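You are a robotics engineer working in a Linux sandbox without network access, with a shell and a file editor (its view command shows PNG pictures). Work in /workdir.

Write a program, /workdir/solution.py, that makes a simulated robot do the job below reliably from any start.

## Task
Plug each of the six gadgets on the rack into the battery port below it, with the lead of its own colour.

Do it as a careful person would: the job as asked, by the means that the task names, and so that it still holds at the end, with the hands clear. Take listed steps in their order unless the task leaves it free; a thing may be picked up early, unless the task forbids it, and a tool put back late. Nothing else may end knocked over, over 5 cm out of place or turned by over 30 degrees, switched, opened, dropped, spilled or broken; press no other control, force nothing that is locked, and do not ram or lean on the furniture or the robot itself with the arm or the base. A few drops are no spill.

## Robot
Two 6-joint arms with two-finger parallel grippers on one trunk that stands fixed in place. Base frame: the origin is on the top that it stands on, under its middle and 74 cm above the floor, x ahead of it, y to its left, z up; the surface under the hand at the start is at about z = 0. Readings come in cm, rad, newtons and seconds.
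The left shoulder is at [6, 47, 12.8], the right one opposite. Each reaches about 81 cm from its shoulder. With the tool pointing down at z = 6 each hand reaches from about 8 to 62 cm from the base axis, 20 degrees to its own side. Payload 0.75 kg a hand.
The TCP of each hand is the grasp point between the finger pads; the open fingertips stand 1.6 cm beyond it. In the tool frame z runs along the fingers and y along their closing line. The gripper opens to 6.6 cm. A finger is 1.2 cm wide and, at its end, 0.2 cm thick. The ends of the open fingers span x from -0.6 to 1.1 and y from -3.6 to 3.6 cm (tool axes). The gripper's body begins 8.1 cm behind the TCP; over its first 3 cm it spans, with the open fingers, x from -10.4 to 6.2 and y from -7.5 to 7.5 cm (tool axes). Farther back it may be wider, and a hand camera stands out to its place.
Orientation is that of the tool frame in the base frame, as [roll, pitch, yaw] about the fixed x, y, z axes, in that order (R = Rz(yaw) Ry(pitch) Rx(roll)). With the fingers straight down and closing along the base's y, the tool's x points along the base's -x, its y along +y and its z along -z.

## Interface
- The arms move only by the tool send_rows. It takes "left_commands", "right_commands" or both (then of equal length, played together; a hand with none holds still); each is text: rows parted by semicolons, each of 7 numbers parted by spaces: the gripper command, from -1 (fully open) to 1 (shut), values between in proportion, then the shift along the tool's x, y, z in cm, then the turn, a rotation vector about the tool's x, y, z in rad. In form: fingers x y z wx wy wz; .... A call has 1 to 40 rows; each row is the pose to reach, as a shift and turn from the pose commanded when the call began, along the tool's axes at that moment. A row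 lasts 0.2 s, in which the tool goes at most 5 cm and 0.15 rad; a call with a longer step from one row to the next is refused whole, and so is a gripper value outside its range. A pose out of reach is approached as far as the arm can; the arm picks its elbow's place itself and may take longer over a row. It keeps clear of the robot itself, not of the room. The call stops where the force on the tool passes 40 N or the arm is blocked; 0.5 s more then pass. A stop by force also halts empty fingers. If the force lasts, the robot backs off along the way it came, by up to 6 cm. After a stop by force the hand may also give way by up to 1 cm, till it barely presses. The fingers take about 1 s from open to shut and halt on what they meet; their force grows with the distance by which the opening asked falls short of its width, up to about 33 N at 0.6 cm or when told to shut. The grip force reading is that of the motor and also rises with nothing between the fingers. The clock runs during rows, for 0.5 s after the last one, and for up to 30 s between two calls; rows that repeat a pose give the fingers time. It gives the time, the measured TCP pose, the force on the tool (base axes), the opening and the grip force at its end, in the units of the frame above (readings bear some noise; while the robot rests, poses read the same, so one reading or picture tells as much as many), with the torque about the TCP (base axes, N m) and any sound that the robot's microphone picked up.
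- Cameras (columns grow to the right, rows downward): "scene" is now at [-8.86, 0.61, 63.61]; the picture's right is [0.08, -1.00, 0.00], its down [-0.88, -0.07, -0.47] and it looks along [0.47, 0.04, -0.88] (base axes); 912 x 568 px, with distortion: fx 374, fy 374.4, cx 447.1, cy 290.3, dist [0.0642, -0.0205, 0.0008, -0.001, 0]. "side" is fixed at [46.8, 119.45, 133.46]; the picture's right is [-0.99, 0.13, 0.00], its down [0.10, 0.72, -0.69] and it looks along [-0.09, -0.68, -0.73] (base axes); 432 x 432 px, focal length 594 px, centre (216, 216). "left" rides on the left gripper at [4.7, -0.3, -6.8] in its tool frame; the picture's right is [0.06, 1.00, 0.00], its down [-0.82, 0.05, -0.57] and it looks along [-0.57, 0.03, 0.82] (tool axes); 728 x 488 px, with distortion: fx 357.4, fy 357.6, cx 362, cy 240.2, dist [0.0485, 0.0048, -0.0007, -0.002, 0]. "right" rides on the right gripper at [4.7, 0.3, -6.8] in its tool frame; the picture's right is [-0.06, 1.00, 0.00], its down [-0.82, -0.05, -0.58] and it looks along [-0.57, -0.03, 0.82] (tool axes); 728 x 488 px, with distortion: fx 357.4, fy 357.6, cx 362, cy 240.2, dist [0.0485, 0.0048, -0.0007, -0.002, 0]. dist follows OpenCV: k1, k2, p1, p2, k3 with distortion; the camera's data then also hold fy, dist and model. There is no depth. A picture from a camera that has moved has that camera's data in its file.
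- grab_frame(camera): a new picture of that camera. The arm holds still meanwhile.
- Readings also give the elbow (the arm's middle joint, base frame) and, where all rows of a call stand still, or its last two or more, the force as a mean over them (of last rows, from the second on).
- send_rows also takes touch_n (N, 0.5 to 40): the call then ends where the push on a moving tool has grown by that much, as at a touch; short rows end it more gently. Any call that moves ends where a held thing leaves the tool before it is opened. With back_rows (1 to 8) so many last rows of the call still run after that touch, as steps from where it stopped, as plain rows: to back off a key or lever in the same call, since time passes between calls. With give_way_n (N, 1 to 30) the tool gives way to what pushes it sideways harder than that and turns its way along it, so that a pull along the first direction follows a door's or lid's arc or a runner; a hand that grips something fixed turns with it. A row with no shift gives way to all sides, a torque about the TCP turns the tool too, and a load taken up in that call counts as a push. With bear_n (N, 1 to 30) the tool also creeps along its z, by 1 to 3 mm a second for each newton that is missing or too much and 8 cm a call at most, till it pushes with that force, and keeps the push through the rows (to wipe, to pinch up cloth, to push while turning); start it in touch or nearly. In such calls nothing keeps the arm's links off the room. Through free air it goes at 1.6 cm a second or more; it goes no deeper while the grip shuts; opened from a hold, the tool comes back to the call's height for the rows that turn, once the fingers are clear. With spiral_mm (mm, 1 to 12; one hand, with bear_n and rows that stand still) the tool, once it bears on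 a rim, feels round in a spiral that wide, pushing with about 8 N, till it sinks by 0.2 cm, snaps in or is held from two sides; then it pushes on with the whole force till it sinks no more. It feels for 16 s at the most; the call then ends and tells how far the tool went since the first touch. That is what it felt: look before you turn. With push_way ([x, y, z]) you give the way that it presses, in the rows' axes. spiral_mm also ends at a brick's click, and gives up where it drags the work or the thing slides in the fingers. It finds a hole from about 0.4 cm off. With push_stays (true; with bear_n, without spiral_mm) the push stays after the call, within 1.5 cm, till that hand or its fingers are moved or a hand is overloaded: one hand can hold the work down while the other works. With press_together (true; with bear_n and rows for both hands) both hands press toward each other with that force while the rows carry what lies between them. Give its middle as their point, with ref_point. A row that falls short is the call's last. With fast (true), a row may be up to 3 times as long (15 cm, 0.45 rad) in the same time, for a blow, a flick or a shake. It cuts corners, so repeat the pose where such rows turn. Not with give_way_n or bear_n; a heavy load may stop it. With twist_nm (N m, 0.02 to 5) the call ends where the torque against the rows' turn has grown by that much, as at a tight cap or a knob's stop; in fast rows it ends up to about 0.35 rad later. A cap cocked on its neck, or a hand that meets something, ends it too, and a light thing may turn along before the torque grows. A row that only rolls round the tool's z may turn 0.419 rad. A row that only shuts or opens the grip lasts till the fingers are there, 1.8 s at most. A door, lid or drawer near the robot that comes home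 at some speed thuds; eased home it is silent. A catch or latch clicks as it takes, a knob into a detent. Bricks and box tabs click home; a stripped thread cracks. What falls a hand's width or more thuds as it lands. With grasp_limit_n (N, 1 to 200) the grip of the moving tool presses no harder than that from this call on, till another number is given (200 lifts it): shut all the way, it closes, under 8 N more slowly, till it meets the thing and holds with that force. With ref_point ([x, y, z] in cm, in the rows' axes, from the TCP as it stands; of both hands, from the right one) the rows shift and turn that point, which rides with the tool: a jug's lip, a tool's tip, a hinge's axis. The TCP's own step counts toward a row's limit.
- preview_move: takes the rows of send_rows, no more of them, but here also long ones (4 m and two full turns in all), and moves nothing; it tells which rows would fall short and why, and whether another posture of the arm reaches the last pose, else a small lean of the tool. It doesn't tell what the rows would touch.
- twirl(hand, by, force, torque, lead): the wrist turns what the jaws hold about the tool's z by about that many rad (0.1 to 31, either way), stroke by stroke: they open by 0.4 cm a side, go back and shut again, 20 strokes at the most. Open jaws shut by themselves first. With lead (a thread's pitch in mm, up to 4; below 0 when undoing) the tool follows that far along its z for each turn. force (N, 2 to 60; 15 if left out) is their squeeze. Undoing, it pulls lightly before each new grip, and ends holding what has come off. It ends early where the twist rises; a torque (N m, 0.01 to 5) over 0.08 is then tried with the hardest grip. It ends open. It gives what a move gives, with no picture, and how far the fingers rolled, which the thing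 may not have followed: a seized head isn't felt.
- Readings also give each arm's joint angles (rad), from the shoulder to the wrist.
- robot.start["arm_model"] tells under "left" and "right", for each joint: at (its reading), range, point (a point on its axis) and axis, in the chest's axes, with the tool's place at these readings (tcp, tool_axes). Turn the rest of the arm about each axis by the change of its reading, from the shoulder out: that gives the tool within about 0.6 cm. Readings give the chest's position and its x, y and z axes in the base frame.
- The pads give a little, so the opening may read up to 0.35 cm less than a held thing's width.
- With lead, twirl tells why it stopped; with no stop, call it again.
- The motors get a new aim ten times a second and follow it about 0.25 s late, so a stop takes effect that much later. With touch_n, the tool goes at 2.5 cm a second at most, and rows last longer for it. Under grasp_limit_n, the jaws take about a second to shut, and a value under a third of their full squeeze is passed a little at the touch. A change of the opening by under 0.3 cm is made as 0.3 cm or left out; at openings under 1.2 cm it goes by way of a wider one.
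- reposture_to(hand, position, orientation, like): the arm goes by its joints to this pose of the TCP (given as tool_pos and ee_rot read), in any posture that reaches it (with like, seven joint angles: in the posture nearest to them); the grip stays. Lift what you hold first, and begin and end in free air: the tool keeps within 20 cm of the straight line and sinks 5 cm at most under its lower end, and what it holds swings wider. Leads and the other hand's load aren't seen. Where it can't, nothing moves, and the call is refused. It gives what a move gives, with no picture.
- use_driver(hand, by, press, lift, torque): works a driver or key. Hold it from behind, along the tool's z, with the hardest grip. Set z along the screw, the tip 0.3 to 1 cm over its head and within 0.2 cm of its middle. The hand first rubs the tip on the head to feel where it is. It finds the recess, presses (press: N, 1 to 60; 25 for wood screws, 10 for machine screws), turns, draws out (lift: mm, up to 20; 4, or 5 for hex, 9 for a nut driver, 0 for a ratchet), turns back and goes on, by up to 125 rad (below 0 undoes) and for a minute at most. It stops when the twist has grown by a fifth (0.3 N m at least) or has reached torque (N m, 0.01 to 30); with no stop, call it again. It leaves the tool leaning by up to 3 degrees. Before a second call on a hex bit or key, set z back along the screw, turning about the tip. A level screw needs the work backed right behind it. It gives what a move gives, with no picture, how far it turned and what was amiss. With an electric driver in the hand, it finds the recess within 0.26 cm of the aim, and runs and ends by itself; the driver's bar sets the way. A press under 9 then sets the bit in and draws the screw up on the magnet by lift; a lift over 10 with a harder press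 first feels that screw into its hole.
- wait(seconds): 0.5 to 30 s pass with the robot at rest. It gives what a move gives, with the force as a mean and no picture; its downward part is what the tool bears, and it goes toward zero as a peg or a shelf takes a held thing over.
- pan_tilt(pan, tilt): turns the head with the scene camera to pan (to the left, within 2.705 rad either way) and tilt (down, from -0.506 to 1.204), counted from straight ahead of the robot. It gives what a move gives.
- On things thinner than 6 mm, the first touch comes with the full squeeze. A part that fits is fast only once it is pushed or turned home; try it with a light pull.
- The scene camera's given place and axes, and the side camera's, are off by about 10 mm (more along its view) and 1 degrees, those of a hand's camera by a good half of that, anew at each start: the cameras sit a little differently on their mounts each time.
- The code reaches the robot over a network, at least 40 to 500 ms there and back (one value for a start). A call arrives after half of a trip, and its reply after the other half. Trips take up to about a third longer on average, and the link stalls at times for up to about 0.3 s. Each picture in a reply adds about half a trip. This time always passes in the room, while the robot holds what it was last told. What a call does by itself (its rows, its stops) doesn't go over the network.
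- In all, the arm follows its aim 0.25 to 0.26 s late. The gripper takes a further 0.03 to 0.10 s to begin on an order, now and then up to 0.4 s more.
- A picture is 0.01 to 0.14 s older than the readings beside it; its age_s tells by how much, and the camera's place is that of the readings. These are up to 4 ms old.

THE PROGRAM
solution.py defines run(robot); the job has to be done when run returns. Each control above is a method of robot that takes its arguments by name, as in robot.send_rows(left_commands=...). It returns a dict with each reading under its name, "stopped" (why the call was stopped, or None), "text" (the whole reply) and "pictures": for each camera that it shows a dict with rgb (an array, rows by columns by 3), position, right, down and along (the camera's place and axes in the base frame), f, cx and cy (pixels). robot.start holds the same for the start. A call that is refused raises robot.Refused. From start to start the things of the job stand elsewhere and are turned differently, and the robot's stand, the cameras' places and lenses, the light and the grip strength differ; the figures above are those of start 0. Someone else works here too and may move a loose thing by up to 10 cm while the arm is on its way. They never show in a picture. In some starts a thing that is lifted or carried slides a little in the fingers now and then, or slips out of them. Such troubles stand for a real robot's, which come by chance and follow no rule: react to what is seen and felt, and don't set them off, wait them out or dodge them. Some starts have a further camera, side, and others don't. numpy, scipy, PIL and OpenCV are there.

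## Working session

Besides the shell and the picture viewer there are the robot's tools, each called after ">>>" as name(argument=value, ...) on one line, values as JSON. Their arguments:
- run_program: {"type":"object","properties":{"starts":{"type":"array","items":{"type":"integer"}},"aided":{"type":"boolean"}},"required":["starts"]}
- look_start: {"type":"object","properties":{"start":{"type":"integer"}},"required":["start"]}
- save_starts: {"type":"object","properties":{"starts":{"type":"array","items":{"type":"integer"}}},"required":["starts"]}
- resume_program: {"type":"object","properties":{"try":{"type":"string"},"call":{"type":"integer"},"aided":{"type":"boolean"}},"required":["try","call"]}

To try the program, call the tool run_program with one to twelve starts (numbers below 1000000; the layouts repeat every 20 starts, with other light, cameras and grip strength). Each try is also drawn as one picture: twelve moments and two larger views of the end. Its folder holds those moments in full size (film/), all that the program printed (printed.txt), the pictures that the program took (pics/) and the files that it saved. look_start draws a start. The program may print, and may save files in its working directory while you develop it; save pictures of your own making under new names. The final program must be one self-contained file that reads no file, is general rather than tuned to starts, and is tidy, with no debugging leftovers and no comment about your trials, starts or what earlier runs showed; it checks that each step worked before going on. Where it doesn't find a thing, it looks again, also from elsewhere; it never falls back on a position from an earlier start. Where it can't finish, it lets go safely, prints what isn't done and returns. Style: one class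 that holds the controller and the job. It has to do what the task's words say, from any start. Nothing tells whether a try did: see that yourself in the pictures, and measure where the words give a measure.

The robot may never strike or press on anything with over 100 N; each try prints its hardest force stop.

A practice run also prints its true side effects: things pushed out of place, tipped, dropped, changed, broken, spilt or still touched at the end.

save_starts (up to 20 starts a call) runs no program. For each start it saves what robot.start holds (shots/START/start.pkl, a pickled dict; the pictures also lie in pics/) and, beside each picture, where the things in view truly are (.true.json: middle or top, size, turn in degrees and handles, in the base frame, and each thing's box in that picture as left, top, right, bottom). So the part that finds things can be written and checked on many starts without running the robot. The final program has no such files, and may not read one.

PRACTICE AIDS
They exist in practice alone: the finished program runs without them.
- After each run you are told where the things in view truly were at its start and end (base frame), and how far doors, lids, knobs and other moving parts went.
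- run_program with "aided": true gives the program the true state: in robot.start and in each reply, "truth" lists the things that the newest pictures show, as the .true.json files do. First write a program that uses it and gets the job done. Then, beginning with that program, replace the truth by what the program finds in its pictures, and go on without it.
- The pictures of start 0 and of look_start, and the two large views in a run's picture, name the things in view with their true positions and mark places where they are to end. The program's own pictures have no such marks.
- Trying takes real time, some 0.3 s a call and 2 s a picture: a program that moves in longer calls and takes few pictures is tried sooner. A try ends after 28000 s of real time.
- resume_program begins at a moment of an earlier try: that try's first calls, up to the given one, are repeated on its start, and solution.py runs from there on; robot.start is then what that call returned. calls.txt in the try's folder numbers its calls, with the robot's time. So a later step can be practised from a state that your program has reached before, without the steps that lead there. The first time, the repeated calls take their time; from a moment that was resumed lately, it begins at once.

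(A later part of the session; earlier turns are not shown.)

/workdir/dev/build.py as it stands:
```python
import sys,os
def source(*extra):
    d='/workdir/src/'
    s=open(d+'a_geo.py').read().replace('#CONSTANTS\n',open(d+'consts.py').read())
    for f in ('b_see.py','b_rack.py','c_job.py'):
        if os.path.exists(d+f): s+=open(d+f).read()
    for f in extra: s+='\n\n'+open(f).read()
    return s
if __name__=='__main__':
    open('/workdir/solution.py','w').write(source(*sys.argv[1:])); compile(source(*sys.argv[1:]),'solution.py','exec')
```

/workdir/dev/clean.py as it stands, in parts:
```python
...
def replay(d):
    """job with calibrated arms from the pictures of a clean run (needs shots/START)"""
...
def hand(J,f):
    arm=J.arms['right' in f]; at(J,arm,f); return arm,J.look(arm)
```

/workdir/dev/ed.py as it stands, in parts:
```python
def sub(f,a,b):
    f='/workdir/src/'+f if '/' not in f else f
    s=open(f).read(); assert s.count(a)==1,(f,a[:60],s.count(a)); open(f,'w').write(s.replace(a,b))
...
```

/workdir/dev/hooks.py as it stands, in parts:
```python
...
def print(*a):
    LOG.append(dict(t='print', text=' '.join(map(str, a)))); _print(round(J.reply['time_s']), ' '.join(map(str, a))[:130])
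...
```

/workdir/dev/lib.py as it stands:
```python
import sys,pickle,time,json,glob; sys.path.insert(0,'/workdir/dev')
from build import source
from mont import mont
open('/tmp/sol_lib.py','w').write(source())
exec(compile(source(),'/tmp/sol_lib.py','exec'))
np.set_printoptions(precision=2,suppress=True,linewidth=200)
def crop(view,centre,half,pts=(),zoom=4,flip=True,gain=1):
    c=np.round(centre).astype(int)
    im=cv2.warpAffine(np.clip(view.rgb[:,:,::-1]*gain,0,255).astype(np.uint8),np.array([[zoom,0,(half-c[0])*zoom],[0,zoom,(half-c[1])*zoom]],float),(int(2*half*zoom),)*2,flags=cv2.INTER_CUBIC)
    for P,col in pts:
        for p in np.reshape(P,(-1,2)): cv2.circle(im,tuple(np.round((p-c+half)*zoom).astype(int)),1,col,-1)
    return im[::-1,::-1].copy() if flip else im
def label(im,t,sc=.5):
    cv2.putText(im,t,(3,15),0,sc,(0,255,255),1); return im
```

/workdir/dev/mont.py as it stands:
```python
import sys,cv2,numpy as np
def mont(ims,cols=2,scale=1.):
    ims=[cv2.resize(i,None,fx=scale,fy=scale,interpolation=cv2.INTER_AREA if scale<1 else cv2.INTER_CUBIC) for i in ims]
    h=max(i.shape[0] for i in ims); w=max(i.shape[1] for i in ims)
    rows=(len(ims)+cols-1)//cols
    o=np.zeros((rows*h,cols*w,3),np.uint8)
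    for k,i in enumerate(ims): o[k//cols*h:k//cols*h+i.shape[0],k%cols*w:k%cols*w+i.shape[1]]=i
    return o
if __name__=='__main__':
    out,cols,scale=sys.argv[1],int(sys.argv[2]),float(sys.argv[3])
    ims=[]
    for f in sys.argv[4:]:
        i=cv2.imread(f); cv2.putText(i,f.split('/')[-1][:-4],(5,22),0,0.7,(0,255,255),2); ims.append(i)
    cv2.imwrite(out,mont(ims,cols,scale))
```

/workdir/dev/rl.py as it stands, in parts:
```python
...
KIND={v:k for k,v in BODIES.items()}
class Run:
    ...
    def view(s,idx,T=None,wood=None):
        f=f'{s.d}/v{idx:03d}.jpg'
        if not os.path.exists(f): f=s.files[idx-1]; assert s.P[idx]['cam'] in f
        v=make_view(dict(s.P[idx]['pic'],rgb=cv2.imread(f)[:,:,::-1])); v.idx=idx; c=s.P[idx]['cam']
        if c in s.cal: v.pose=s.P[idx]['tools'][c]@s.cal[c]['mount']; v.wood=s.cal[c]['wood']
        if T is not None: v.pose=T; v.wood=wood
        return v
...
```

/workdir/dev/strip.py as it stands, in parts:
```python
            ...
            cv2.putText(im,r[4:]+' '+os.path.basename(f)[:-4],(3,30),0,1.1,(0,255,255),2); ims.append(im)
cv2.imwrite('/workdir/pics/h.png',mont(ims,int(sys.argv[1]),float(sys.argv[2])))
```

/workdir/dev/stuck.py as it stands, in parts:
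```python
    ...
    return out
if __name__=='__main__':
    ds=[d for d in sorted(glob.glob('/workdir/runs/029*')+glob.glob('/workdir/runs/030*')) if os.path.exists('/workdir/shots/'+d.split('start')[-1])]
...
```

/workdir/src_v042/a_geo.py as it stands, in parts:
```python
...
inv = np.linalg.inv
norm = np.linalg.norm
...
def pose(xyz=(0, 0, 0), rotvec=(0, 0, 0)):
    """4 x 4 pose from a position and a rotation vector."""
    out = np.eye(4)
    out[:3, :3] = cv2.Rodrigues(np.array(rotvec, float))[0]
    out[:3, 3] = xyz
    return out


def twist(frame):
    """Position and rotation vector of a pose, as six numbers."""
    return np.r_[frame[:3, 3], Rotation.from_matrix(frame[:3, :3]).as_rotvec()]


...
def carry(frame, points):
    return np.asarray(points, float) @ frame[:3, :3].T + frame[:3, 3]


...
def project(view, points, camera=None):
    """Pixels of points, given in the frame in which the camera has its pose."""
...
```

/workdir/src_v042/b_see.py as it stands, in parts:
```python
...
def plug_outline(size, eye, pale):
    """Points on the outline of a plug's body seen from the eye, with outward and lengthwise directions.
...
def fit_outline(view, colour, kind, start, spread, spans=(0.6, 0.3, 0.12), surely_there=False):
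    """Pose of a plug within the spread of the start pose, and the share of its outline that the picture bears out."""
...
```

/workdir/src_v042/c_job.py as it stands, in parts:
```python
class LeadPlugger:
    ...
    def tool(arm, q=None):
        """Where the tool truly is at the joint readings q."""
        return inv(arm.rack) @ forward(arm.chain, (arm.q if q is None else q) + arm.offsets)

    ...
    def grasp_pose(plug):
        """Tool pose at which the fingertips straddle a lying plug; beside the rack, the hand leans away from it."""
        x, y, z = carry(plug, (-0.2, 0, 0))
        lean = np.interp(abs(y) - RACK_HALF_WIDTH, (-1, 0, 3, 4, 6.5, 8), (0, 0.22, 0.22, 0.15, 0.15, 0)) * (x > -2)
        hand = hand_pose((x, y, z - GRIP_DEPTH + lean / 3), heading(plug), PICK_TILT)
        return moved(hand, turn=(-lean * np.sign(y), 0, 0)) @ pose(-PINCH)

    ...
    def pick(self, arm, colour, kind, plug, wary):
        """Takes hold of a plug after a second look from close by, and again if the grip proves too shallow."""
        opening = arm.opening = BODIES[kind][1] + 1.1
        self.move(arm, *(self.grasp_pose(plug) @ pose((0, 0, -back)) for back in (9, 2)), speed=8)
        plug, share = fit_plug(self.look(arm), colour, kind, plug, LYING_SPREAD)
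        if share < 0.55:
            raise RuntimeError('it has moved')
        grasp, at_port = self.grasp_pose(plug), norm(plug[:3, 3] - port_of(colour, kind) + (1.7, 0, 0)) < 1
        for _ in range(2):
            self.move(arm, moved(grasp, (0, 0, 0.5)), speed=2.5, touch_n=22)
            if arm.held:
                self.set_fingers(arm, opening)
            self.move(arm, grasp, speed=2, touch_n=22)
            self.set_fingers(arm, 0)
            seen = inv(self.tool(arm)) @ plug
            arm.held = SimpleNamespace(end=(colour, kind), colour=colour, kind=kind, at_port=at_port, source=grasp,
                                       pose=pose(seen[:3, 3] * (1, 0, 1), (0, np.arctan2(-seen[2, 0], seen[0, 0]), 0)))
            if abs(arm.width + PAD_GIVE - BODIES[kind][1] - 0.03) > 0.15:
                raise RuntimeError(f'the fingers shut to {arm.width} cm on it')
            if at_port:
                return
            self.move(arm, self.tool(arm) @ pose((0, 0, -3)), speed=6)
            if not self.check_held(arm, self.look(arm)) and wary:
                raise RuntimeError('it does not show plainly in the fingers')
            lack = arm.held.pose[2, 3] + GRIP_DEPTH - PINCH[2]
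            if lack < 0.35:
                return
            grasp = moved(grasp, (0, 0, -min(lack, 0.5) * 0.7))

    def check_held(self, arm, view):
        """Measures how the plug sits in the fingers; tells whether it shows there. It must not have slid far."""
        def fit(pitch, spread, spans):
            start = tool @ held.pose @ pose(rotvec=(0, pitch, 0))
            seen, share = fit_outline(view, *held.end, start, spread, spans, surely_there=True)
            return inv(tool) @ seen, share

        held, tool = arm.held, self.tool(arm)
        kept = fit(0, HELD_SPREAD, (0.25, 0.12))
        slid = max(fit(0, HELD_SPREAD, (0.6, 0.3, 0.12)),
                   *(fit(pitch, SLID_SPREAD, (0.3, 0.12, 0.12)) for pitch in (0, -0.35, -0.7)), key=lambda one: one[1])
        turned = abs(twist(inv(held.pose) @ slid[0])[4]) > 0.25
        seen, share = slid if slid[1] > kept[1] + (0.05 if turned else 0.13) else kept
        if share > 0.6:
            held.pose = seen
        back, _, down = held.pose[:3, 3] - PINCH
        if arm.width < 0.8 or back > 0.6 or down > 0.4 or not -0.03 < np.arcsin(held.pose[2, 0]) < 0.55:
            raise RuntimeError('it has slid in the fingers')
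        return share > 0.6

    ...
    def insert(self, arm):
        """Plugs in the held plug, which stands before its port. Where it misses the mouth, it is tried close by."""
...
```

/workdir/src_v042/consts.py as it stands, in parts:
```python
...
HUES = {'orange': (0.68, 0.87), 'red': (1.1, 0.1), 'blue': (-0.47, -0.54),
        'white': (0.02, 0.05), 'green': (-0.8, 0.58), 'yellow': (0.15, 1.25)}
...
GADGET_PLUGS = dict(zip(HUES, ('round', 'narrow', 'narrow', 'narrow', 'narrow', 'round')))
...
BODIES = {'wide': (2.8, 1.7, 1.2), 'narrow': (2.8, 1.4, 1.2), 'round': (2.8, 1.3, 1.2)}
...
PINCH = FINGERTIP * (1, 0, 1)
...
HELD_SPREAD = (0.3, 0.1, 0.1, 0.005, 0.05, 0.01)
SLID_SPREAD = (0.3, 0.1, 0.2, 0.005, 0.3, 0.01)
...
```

```bash
cd /workdir/dev && cat > wh.py <<'EOF'
from clean import *
import lib
from rl import fitcrop
ims=[]
for n,ids in ((780554,(273,275,280,286,301)),(760136,(302,304,309,315))):
    d=f'/workdir/runs/042_start{n}'; J=replay(d)
    arm,v=hand(J,f'{d}/pics/{ids[2]}_right.png')
    P=inv(J.grasp_pose(pose((-9,0,.6))))@pose((-9,0,.6))
    arm.held=SimpleNamespace(end=('white','wide'),colour='white',kind='wide',pose=P); arm.width=1.6
    for i in ids[2:]:
        arm,v=hand(J,f'{d}/pics/{i}_right.png'); tool=J.tool(arm); print(n,i,'held',twist(inv(P)@arm.held.pose))
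        for pitch,spread,spans in [(0,HELD_SPREAD,(.25,.12)),(0,HELD_SPREAD,(.6,.3,.12))]+[(p,SLID_SPREAD,(.3,.12,.12)) for p in (0,-.35,-.7)]:
            s,sh=fit_outline(v,'white','wide',tool@arm.held.pose@pose(rotvec=(0,pitch,0)),spread,spans,True)
            print('   ',pitch,twist(inv(P)@inv(tool)@s),round(sh,2))
            if pitch==0:
                o=plug_outline(BODIES['wide'],carry(inv(s),v.pose[:3,3]),True)
                ims.append(label(crop(v,project(v,(tool@P)[:3,3]),85,[(project(v,carry(s,o[0])),(255,255,0))],1.7,gain=2),f'{n} {i} {sh:.2f}'))
        try: J.check_held(arm,v)
        except RuntimeError as e: print(e, arm.held.pose[:3,3]-PINCH, np.arcsin(arm.held.pose[2,0]))
cv2.imwrite('/workdir/pics/h.png',mont(ims,6,1))
EOF
python3 wh.py
```

```text
780554 280 held [-0.  0.  0.  0.  0.  0.]
    0 [ 0.09 -0.02  0.02 -0.    0.01  0.  ] 0.92
    0 [ 0.1  -0.01  0.02 -0.    0.01  0.  ] 0.92
    0 [ 0.09 -0.01  0.03 -0.    0.01  0.  ] 0.92
    -0.35 [ 0.06 -0.02 -0.08 -0.   -0.15  0.  ] 0.74
    -0.7 [ 0.1  -0.02 -0.    0.   -0.01 -0.  ] 0.87
780554 286 held [ 0.09 -0.02  0.02 -0.    0.01  0.  ]
    0 [ 0.07 -0.01  0.07  0.    0.01  0.  ] 0.97
    0 [ 0.07 -0.01  0.07 -0.    0.01  0.  ] 0.97
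    0 [ 0.07 -0.01  0.08 -0.    0.01  0.  ] 0.97
    -0.35 [ 0.06 -0.01  0.08  0.    0.01  0.  ] 0.97
    -0.7 [ 0.05 -0.02  0.06  0.   -0.02  0.  ] 0.96
780554 301 held [ 0.07 -0.01  0.07  0.    0.01  0.  ]
    0 [ 0.05 -0.01  0.12  0.   -0.02  0.  ] 0.85
    0 [ 0.03  0.01  0.27 -0.   -0.13  0.02] 0.86
    0 [ 0.01  0.01  0.26 -0.   -0.23  0.02] 0.9
    -0.35 [ 0.01  0.01  0.26 -0.   -0.24  0.02] 0.9
    -0.7 [-0.06 -0.    0.24 -0.   -0.57  0.01] 0.84
760136 309 held [-0.  0.  0.  0.  0.  0.]
    0 [ 0.08 -0.    0.09 -0.    0.01 -0.  ] 0.93
    0 [ 0.08 -0.    0.09  0.    0.01 -0.  ] 0.93
    0 [ 0.07 -0.    0.11  0.    0.02 -0.01] 0.93
    -0.35 [ 0.01  0.   -0.06 -0.   -0.6   0.  ] 0.81
    -0.7 [-0.06  0.    0.16 -0.   -0.44  0.  ] 0.75
760136 315 held [ 0.08 -0.    0.09 -0.    0.01 -0.  ]
    0 [ 0.07 -0.01  0.14  0.   -0.02 -0.01] 0.85
    0 [ 0.06 -0.01  0.16  0.   -0.02 -0.01] 0.83
    0 [ 0.06 -0.01  0.16  0.   -0.05 -0.01] 0.84
    -0.35 [ 0.04  0.    0.21 -0.   -0.18  0.  ] 0.91
    -0.7 [-0.    0.    0.18 -0.01 -0.42  0.01] 0.9
```

View /workdir/pics/h.png

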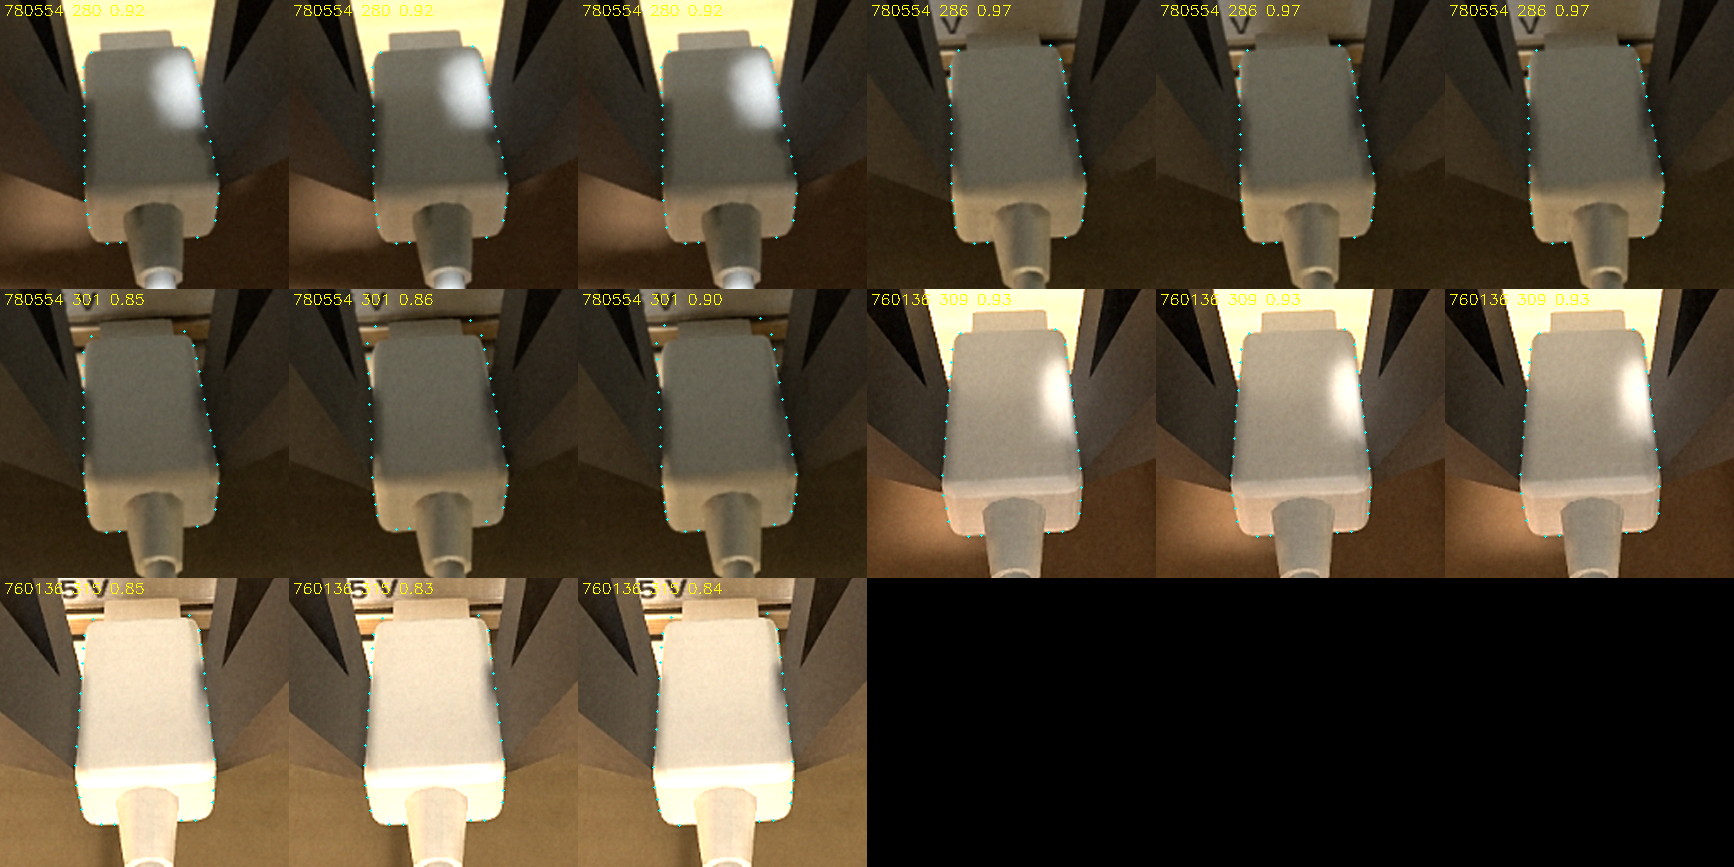

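```bash
cd /workdir/dev && cat > still.py <<'EOF'
from rl import *
def shift_of(first,later,pixel):
    def edges(view,size):
        patch=cv2.GaussianBlur(np.log(cv2.getRectSubPix(view.rgb,size,tuple(pixel))+15),(0,0),1.2)
        return np.sqrt(norm(np.gradient(patch,axis=(0,1)),axis=(0,3)))
    m=cv2.matchTemplate(edges(later,(44,130)),edges(first,(44,70)),cv2.TM_CCOEFF_NORMED)[:,0]
    return m.argmax()-30,m.max()
if __name__=='__main__':
    rows=[];ims=[]
    for d in sorted(sum((glob.glob('/workdir/runs/'+p) for p in sys.argv[1:]),[])):
        R=Run(d); groups={}; 
        for l in R.L:
            if l['t']=='send' and l['by'] in('pick','let_go'): prev=None
            if l['t']=='fit' and l['by']=='check_held':
                i,T,w=l['views'][0]; groups.setdefault(i,[]).append(l)
                if len(groups[i])<5: continue
                g=groups[i]; v=R.view(i,T,w)
                if prev is not None:
                    px=project(v,carry(g[0]['start'],(-1.6,0,0))); s,m=shift_of(prev,v,px)
                    best=max(g[1:],key=lambda x:x['share'])
                    rows.append((R.name,l['colour'],KIND[l['size']],i,s,m,twist(inv(g[0]['start'])@g[0]['pose']),g[0]['share'],twist(inv(g[0]['start'])@best['pose']),best['share']))
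                    if abs(s)>1 or m<.6 or abs(rows[-1][6][2])>.08:
                        print(*[round(float(x),2) if isinstance(x,(float,np.floating)) else x for x in rows[-1]])
                        if len(ims)<48: ims+=[label(crop(u,px+(0,30),90,zoom=1.2,gain=1.5),f'{R.name[4:]} {i} {s} {m:.2f}') for u in (prev,v)]
                prev=v
    print(len(rows),np.unique([r[4] for r in rows],return_counts=True),np.percentile([r[5] for r in rows],[2,10,50]))
    for c in HUES:
        for k in('wide',GADGET_PLUGS[c]):
            a=np.array([(r[6][0],r[6][1],r[6][2]-2.2*r[6][4]) for r in rows if r[1:3]==(c,k) and abs(r[4])<=1]); print(c,k,len(a),a.mean(0),a.std(0))
    cv2.imwrite('/workdir/pics/h.png',mont(ims,8,1))
EOF
python3 still.py '028*' '039*' '041*' 040_start3003
```

```text
028_122 white narrow 65 -2 0.79 [ 0.06 -0.01 -0.06 -0.   -0.02 -0.  ] 0.93 [ 0.03 -0.   -0.06  0.   -0.06 -0.  ] 0.97
028_122 red wide 105 0 0.59 [-0.03  0.02  0.03 -0.    0.01 -0.  ] 0.93 [-0.03  0.02  0.02 -0.    0.01 -0.  ] 0.93
028_131 yellow wide 46 -6 0.89 [-0.03  0.01  0.   -0.   -0.07  0.  ] 0.98 [-0.01  0.01 -0.03 -0.   -0.1   0.  ] 0.98
028_131 green wide 62 -3 0.88 [-0.06  0.02  0.03 -0.   -0.03  0.  ] 0.98 [-0.05  0.02  0.02 -0.   -0.03  0.  ] 0.99
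028_131 blue narrow 96 0 0.48 [ 0.02  0.   -0.01  0.    0.01  0.  ] 0.92 [ 0.02 -0.   -0.01  0.    0.01 -0.  ] 0.93
028_131 red wide 110 0 0.58 [-0.06 -0.02  0.06 -0.    0.01 -0.01] 0.89 [-0.09 -0.03  0.09 -0.    0.03 -0.01] 0.91
028_131 red narrow 116 0 0.54 [ 0.03  0.02 -0.01 -0.   -0.    0.01] 0.88 [ 0.04  0.02 -0.01 -0.   -0.    0.01] 0.88
028_131 orange wide 124 -5 0.68 [-0.01  0.   -0.01 -0.   -0.06  0.01] 0.93 [-0.02 -0.    0.01 -0.   -0.06  0.01] 0.92
039_278 green narrow 77 0 0.48 [ 0.01 -0.02 -0.02 -0.   -0.01 -0.  ] 0.91 [ 0.01 -0.01 -0.04 -0.   -0.02 -0.  ] 0.92
039_278 blue narrow 101 0 0.59 [ 0.03 -0.01 -0.04  0.   -0.   -0.01] 0.89 [ 0.07 -0.01 -0.09  0.   -0.03 -0.01] 0.9
039_278 red narrow 107 0 0.57 [ 0.05  0.01 -0.03  0.   -0.01  0.01] 0.92 [ 0.05  0.01 -0.03 -0.   -0.01  0.01] 0.93
039_278 orange round 120 0 0.57 [ 0.02 -0.    0.01  0.    0.01  0.  ] 0.96 [ 0.01 -0.   -0.    0.   -0.01  0.  ] 0.97
039_296 green wide 73 -4 0.74 [-0.01 -0.01 -0.01 -0.   -0.07  0.  ] 0.96 [-0.01 -0.01 -0.02 -0.   -0.08 -0.  ] 0.97
039_296 blue narrow 105 -2 0.83 [-0.06 -0.    0.03  0.   -0.01 -0.  ] 0.89 [-0.04  0.   -0.02  0.   -0.06 -0.  ] 0.9
039_3003 yellow wide 37 -6 0.95 [-0.08  0.   -0.14 -0.    0.04  0.  ] 0.98 [-0.06  0.   -0.17 -0.    0.04  0.  ] 0.99
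039_3003 white wide 65 -8 0.68 [-0.01 -0.   -0.11 -0.   -0.07  0.  ] 0.92 [ 0.02 -0.   -0.16 -0.   -0.11  0.  ] 0.92
039_3003 orange wide 110 -2 0.84 [-0.04 -0.    0.05 -0.   -0.05  0.01] 0.95 [-0.04 -0.    0.05 -0.   -0.06  0.01] 0.95
039_3003 orange round 116 -2 0.72 [ 0.04  0.02 -0.02  0.   -0.03  0.01] 0.91 [ 0.09  0.02 -0.08 -0.   -0.07  0.01] 0.92
039_302 blue wide 87 -4 0.76 [-0.01 -0.    0.   -0.   -0.04 -0.  ] 0.98 [-0.01 -0.   -0.    0.   -0.04 -0.  ] 0.98
039_315 blue narrow 94 0 0.76 [ 0.08 -0.03 -0.08  0.   -0.01 -0.  ] 0.9 [ 0.12 -0.04 -0.13  0.   -0.03 -0.  ] 0.91
039_315 red narrow 110 0 0.56 [ 0.02  0.01 -0.01  0.   -0.02  0.  ] 0.95 [ 0.02  0.01 -0.03 -0.   -0.03  0.  ] 0.96
039_315 orange round 122 0 0.6 [ 0.05  0.   -0.03 -0.   -0.    0.  ] 0.95 [ 0.05  0.   -0.04 -0.   -0.01  0.  ] 0.95
039_5228 blue narrow 81 0 0.52 [ 0.    0.01  0.01  0.    0.02 -0.  ] 0.86 [ 0.03  0.01 -0.02  0.    0.01 -0.  ] 0.86
039_5228 orange round 113 0 0.6 [ 0.13  0.01 -0.12  0.   -0.04  0.  ] 0.85 [ 0.18  0.02 -0.34 -0.   -0.53  0.  ] 0.89
039_5230 green wide 47 -3 0.84 [-0.04  0.    0.04  0.   -0.01 -0.  ] 0.98 [-0.04  0.    0.04  0.   -0.01 -0.  ] 0.98
039_5230 white wide 59 -8 0.78 [-0.01  0.    0.03 -0.   -0.08 -0.  ] 0.95 [ 0.   -0.   -0.01  0.   -0.12 -0.  ] 0.95
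039_5230 blue wide 71 1 0.8 [-0.09 -0.01  0.09  0.   -0.    0.01] 0.98 [-0.1  -0.01  0.11 -0.    0.    0.01] 0.98
039_5230 blue narrow 77 0 0.55 [-0.02  0.    0.04  0.    0.   -0.  ] 0.94 [-0.03  0.    0.05 -0.    0.01 -0.  ] 0.94
039_5230 red wide 87 -4 0.78 [-0.06 -0.   -0.11 -0.    0.02  0.  ] 0.97 [-0.06 -0.   -0.11 -0.    0.02  0.  ] 0.97
039_5230 red narrow 93 0 0.48 [ 0.01  0.   -0.02  0.   -0.02  0.  ] 0.95 [ 0.02  0.   -0.04  0.   -0.04  0.  ] 0.95
039_5230 orange wide 99 -7 0.74 [-0.1   0.01 -0.13  0.   -0.03  0.01] 0.96 [-0.1   0.01 -0.13  0.   -0.03  0.01] 0.95
039_5230 orange round 105 -3 0.58 [ 0.04  0.01 -0.03 -0.   -0.01  0.01] 0.96 [ 0.05  0.01 -0.07 -0.   -0.06  0.01] 0.97
039_5235 white wide 69 0 0.94 [-0.05 -0.    0.14 -0.   -0.09 -0.  ] 0.9 [-0.05 -0.    0.11 -0.   -0.17  0.  ] 0.91
039_5235 white wide 71 0 0.95 [-0.01 -0.   -0.08  0.    0.08 -0.  ] 0.96 [-0.01 -0.   -0.07  0.    0.1  -0.  ] 0.96
039_5235 white narrow 77 0 0.49 [ 0.    0.   -0.04 -0.    0.04 -0.  ] 0.96 [-0.    0.   -0.04 -0.    0.03 -0.  ] 0.97
039_5235 red narrow 109 0 0.54 [ 0.    0.01  0.01 -0.    0.01  0.  ] 0.97 [ 0.01  0.01 -0.03 -0.   -0.03  0.01] 0.96
039_5239 yellow round 37 0 0.55 [-0.03 -0.01  0.02 -0.    0.02  0.  ] 0.89 [-0.03 -0.01  0.04 -0.    0.02  0.  ] 0.91
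039_5239 orange wide 99 -7 0.68 [-0.04 -0.   -0.01 -0.   -0.09  0.01] 0.94 [-0.01 -0.   -0.07 -0.   -0.15  0.01] 0.95
039_88008 green wide 51 -7 0.67 [-0.08 -0.01  0.04  0.   -0.07 -0.  ] 0.98 [-0.07 -0.01  0.02  0.   -0.09 -0.  ] 0.98
039_88008 orange wide 108 -2 0.83 [ 0.    0.01 -0.01  0.   -0.05  0.01] 0.95 [ 0.    0.01 -0.02 -0.   -0.07  0.01] 0.96
040_3003 yellow wide 35 -3 0.83 [-0.03  0.    0.03  0.   -0.04 -0.  ] 0.99 [-0.04  0.    0.03  0.   -0.04 -0.  ] 0.99
040_3003 yellow round 41 -3 0.76 [ 0.03  0.   -0.03 -0.   -0.02 -0.  ] 0.97 [ 0.01  0.   -0.02  0.   -0.03 -0.  ] 0.98
040_3003 green narrow 87 -5 0.61 [-0.05 -0.01  0.04  0.   -0.03 -0.01] 0.95 [-0.04 -0.01  0.02  0.   -0.05 -0.01] 0.95
040_3003 blue narrow 125 -2 0.76 [ 0.03  0.    0.02 -0.    0.02 -0.  ] 0.89 [ 0.02 -0.    0.05 -0.    0.05 -0.  ] 0.89
040_3003 red narrow 133 -3 0.57 [-0.03  0.01  0.02 -0.   -0.04  0.01] 0.91 [-0.04  0.01  0.02 -0.   -0.04  0.01] 0.91
040_3003 orange wide 151 -8 0.88 [-0.14 -0.02 -0.15 -0.    0.01  0.  ] 0.91 [-0.11 -0.01 -0.19 -0.   -0.    0.  ] 0.91
041_296 yellow round 43 0 0.84 [ 0.09 -0.    0.12  0.   -0.06 -0.  ] 0.75 [-0.01 -0.    0.09  0.   -0.22 -0.  ] 0.78
041_296 white narrow 73 -4 0.67 [-0.   -0.   -0.02  0.   -0.05 -0.  ] 0.96 [ 0.03 -0.   -0.05  0.   -0.08 -0.  ] 0.97
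041_296 blue wide 81 -3 0.79 [-0.01 -0.01  0.01 -0.   -0.04  0.  ] 0.97 [-0.01 -0.01 -0.   -0.   -0.06  0.  ] 0.97
041_296 orange round 112 0 0.9 [-0.04  0.01 -0.11 -0.    0.09  0.  ] 0.84 [-0.02  0.01 -0.09 -0.    0.14  0.  ] 0.84
041_315 yellow wide 26 -2 0.75 [-0.09  0.02  0.09  0.   -0.04 -0.  ] 0.92 [-0.09  0.02  0.08  0.   -0.04 -0.  ] 0.93
041_315 red narrow 105 0 0.54 [ 0.03  0.01 -0.02  0.   -0.01  0.  ] 0.95 [ 0.03  0.01 -0.03 -0.   -0.02  0.  ] 0.96
041_315 orange round 119 0 0.56 [ 0.03 -0.   -0.01  0.   -0.   -0.  ] 0.94 [ 0.04 -0.   -0.02  0.   -0.   -0.  ] 0.94
041_5239 green wide 43 -2 0.89 [-0.06 -0.    0.04 -0.   -0.02  0.  ] 0.99 [-0.07 -0.    0.04 -0.   -0.03  0.  ] 0.99
041_5239 white narrow 63 -4 0.64 [ 0.01  0.   -0.02 -0.   -0.05 -0.  ] 0.97 [ 0.02 -0.   -0.05 -0.   -0.07 -0.  ] 0.98
041_5239 red wide 93 0 0.6 [-0.01 -0.01  0.03 -0.    0.01  0.  ] 0.96 [-0.01 -0.    0.02 -0.    0.01  0.  ] 0.97
041_5239 red narrow 99 0 0.54 [ 0.02  0.01 -0.02  0.   -0.02  0.01] 0.95 [ 0.05  0.01 -0.07 -0.   -0.06  0.01] 0.96
041_5239 orange wide 111 -3 0.75 [-0.04 -0.    0.04 -0.   -0.07  0.01] 0.94 [-0.03 -0.    0.02 -0.   -0.09  0.01] 0.95
041_5239 orange round 130 0 0.63 [ 0.1   0.01 -0.08 -0.   -0.    0.  ] 0.93 [ 0.11  0.01 -0.09 -0.   -0.    0.01] 0.94
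041_5239 orange round 132 -10 0.61 [-0.07  0.01  0.01 -0.   -0.05  0.  ] 0.89 [-0.09  0.01 -0.03 -0.   -0.15  0.  ] 0.9
041_88008 red wide 29 -5 0.65 [-0.03 -0.01  0.01  0.   -0.06 -0.  ] 0.96 [-0.    0.   -0.02  0.   -0.07 -0.  ] 0.97
041_88008 yellow round 43 0 0.91 [ 0.02  0.    0.09 -0.   -0.08  0.  ] 0.76 [ 0.02  0.    0.08  0.   -0.08  0.  ] 0.76
041_88008 green wide 53 1 0.78 [-0.08 -0.01  0.09  0.    0.02  0.  ] 0.97 [-0.1  -0.02  0.1   0.    0.03  0.  ] 0.98
041_88008 white narrow 73 -4 0.7 [-0.02 -0.02  0.01 -0.   -0.04 -0.01] 0.96 [-0.01 -0.02 -0.01  0.   -0.06 -0.01] 0.96
041_88008 blue wide 81 -2 0.83 [-0.04 -0.01  0.06 -0.   -0.04  0.  ] 0.98 [-0.03 -0.01  0.05 -0.   -0.05 -0.  ] 0.98
041_88008 blue narrow 91 -3 0.82 [-0.09 -0.01  0.09 -0.   -0.04  0.  ] 0.68 [-0.1  -0.01  0.18  0.   -0.26 -0.  ] 0.71
041_88008 orange round 114 0 0.9 [ 0.11  0.01  0.1   0.   -0.08  0.  ] 0.71 [ 0.09  0.01  0.11  0.   -0.09  0.  ] 0.71
254 (array([-10,  -8,  -7,  -6,  -5,  -4,  -3,  -2,  -1,   0,   1]), array([  1,   3,   3,   2,   3,   6,   9,   9,   6, 196,  16])) [0.54 0.61 0.76]
orange wide 11 [-0.    0.    0.02] [0.02 0.   0.02]
orange round 21 [ 0.05  0.01 -0.03] [0.05 0.01 0.1 ]
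red wide 16 [-0.03 -0.    0.02] [0.02 0.01 0.02]
red narrow 22 [0.01 0.01 0.02] [0.03 0.01 0.02]
blue wide 16 [-0.05 -0.01  0.04] [0.02 0.01 0.05]
blue narrow 23 [ 0.01 -0.   -0.02] [0.04 0.01 0.07]
white wide 17 [-0.02 -0.    0.06] [0.01 0.   0.11]
white narrow 18 [ 0.01 -0.   -0.01] [0.02 0.   0.03]
green wide 13 [-0.04  0.    0.01] [0.03 0.01 0.02]
green narrow 22 [-0.01 -0.    0.02] [0.03 0.01 0.05]
yellow wide 15 [-0.03  0.    0.02] [0.02 0.   0.02]
yellow round 24 [ 0.01 -0.    0.04] [0.03 0.01 0.07]
```

View /workdir/pics/h.png

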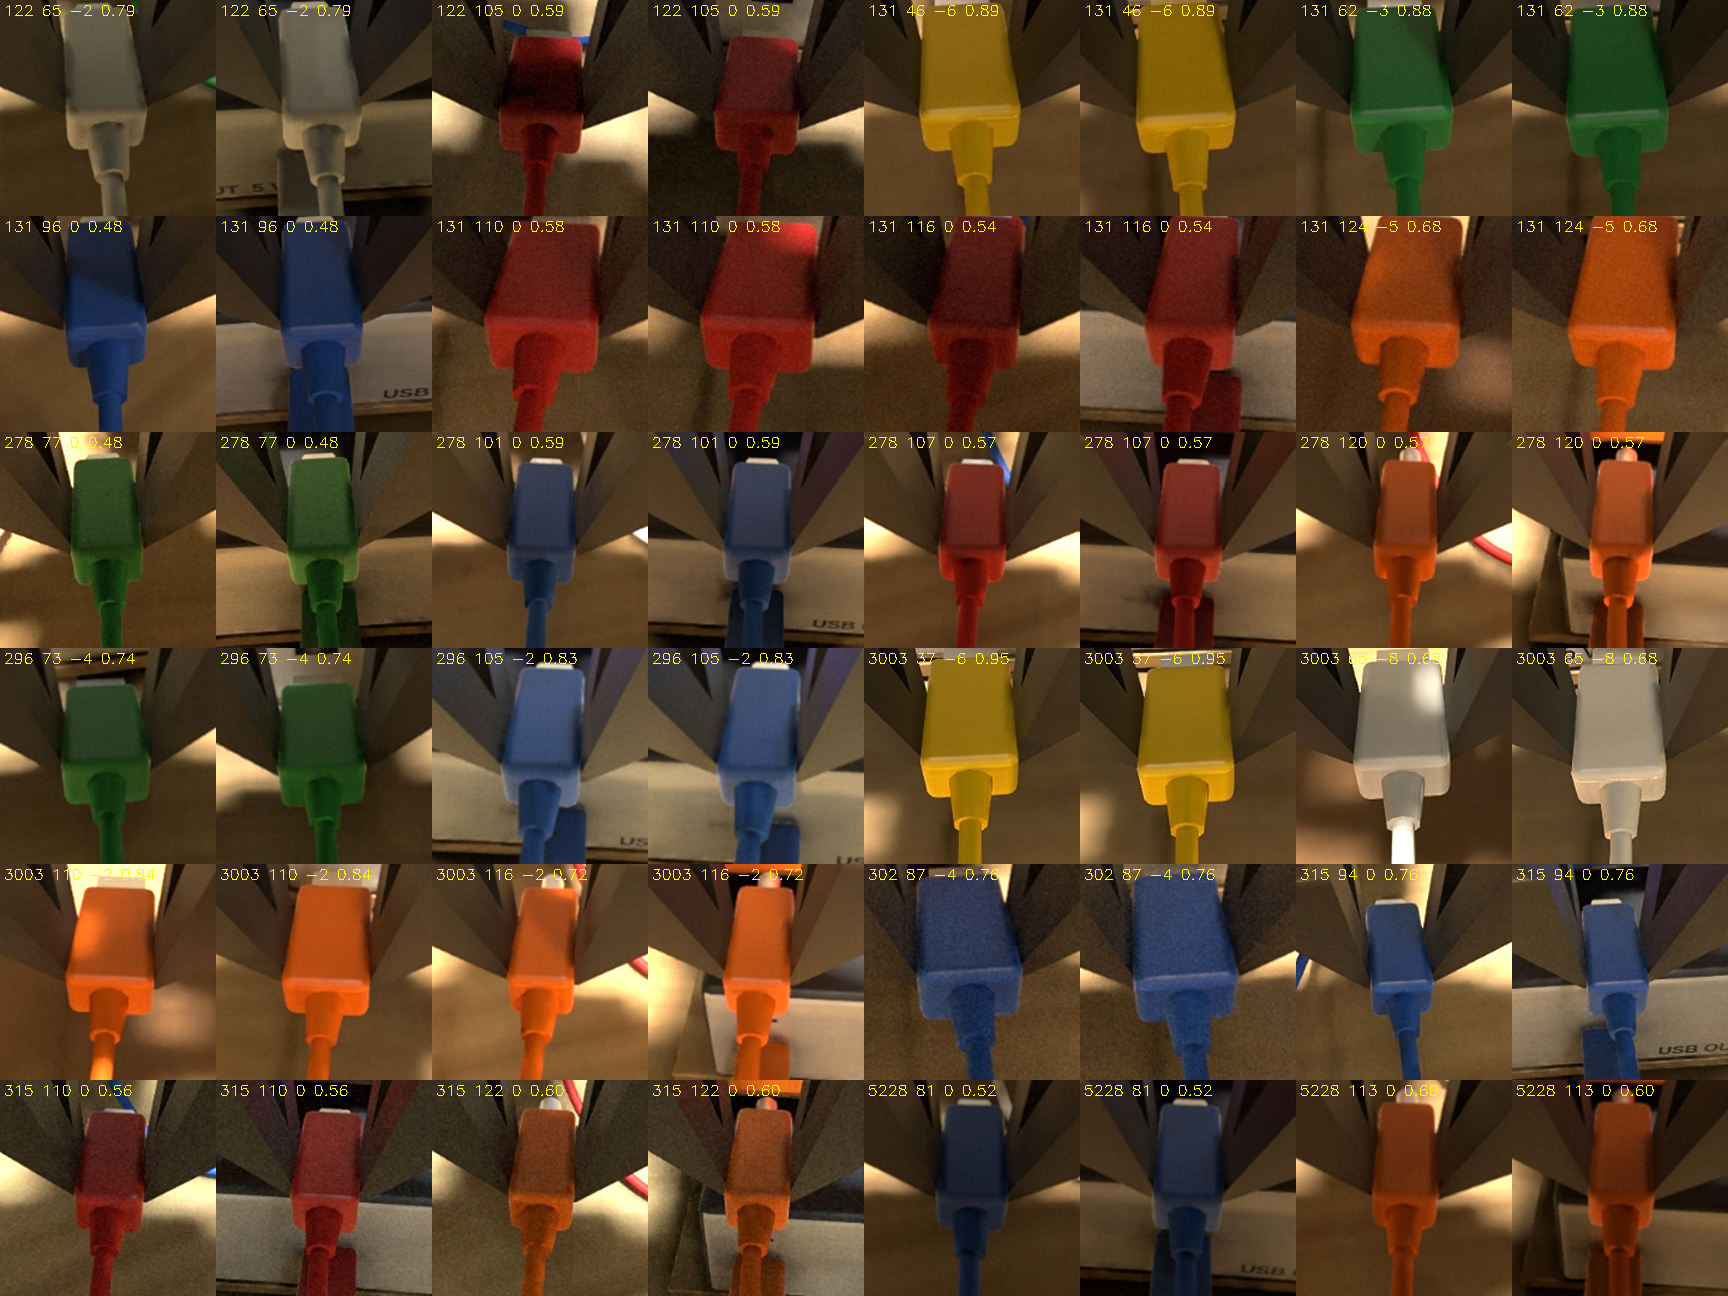

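```bash
cd /workdir && python3 - <<'EOF'
import sys; sys.path.insert(0,'dev')
from ed import *
open('src/b_see.py','a').write('''

def sits_still(first, later, plug):
    """Whether the rear end of a held plug shows at the same place in two pictures from the hand."""
    def edges(view, height):
        patch = cv2.GaussianBlur(np.log(cv2.getRectSubPix(view.rgb, (44, height), rear) + 15), (0, 0), 1.2)
        return np.sqrt(norm(np.gradient(patch, axis=(0, 1)), axis=(0, 3)))

    rear, span = tuple(project(later, carry(plug, (-1.6, 0, 0)))), 30
    match = cv2.matchTemplate(edges(later, 70 + 2 * span), edges(first, 70), cv2.TM_CCOEFF_NORMED)
    return abs(match.argmax() - span) <= 1 and match.max() > 0.45
''')
sub('c_job.py',"""        if share > 0.6:
            held.pose = seen
""","""        if share < held.share and sits_still(held.view, view, tool @ held.pose):
            share = held.share
        elif share > 0.6:
            held.pose, held.view, held.share = seen, view, share
""")
sub('c_job.py','''        """Measures how the plug sits in the fingers; tells whether it shows there. It must not have slid far."""
''','''        """Measures how the plug sits in the fingers; tells whether it shows there. It must not have slid far.

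        For as long as it sits still, the plainest picture of it counts.
        """
''')
sub('c_job.py',"""            arm.held = SimpleNamespace(end=(colour, kind), colour=colour, kind=kind, at_port=at_port, source=grasp,
                                       pose=pose(seen[:3, 3] * (1, 0, 1), (0, np.arctan2(-seen[2, 0], seen[0, 0]), 0)))
""","""            centred = pose(seen[:3, 3] * (1, 0, 1), (0, np.arctan2(-seen[2, 0], seen[0, 0]), 0))
            arm.held = SimpleNamespace(end=(colour, kind), colour=colour, kind=kind, at_port=at_port, source=grasp,
                                       pose=centred, view=None, share=0)
""")
sub('/workdir/dev/wh.py',"pose=P)","pose=P,view=None,share=0)")
sub('/workdir/dev/wh.py',"try: J.check_held(arm,v)","try: print('still',arm.held.view and sits_still(arm.held.view,v,tool@arm.held.pose),J.check_held(arm,v),twist(inv(P)@arm.held.pose),arm.held.share)")
EOF
python3 dev/build.py; awk 'length>120' solution.py; cd dev; python3 wh.py | grep -v '^   '; cd ..; diff solution_v042.py solution.py; python3 -c "
import random; random.seed(99); r=list(range(20)); random.shuffle(r); print([random.randrange(300,49000)*20+k for k in r])"
```

```text
780554 280 held [-0.  0.  0.  0.  0.  0.]
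still None True [ 0.09 -0.02  0.02 -0.    0.01  0.  ] 0.9153514894061587
780554 286 held [ 0.09 -0.02  0.02 -0.    0.01  0.  ]
still True True [ 0.07 -0.01  0.07  0.    0.01  0.  ] 0.9722560260657875
780554 301 held [ 0.07 -0.01  0.07  0.    0.01  0.  ]
still True True [ 0.07 -0.01  0.07  0.    0.01  0.  ] 0.9722560260657875
760136 309 held [-0.  0.  0.  0.  0.  0.]
still None True [ 0.08 -0.    0.09 -0.    0.01 -0.  ] 0.9309614785179458
760136 315 held [ 0.08 -0.    0.09 -0.    0.01 -0.  ]
still True True [ 0.08 -0.    0.09 -0.    0.01 -0.  ] 0.9309614785179458
365a366,376
> def sits_still(first, later, plug):
>     """Whether the rear end of a held plug shows at the same place in two pictures from the hand."""
>     def edges(view, height):
>         patch = cv2.GaussianBlur(np.log(cv2.getRectSubPix(view.rgb, (44, height), rear) + 15), (0, 0), 1.2)
>         return np.sqrt(norm(np.gradient(patch, axis=(0, 1)), axis=(0, 3)))
> 
>     rear, span = tuple(project(later, carry(plug, (-1.6, 0, 0)))), 30
>     match = cv2.matchTemplate(edges(later, 70 + 2 * span), edges(first, 70), cv2.TM_CCOEFF_NORMED)
>     return abs(match.argmax() - span) <= 1 and match.max() > 0.45
> 
> 
952a964
>             centred = pose(seen[:3, 3] * (1, 0, 1), (0, np.arctan2(-seen[2, 0], seen[0, 0]), 0))
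954c966
<                                        pose=pose(seen[:3, 3] * (1, 0, 1), (0, np.arctan2(-seen[2, 0], seen[0, 0]), 0)))
---
>                                        pose=centred, view=None, share=0)
968c980,983
<         """Measures how the plug sits in the fingers; tells whether it shows there. It must not have slid far."""
---
>         """Measures how the plug sits in the fingers; tells whether it shows there. It must not have slid far.
> 
>         For as long as it sits still, the plainest picture of it counts.
>         """
980,981c995,998
<         if share > 0.6:
<             held.pose = seen
---
>         if share < held.share and sits_still(held.view, view, tool @ held.pose):
>             share = held.share
>         elif share > 0.6:
>             held.pose, held.view, held.share = seen, view, share
[496189, 514700, 900393, 284656, 205595, 610874, 871810, 240631, 749068, 450097, 114744, 945361, 698998, 893842, 121083, 620767, 420685, 533726, 61919, 359112]
```

```bash
cd /workdir && cp solution.py solution_v043.py && rm -rf src_v043 && cp -r src src_v043
```

```text
(no output)
```

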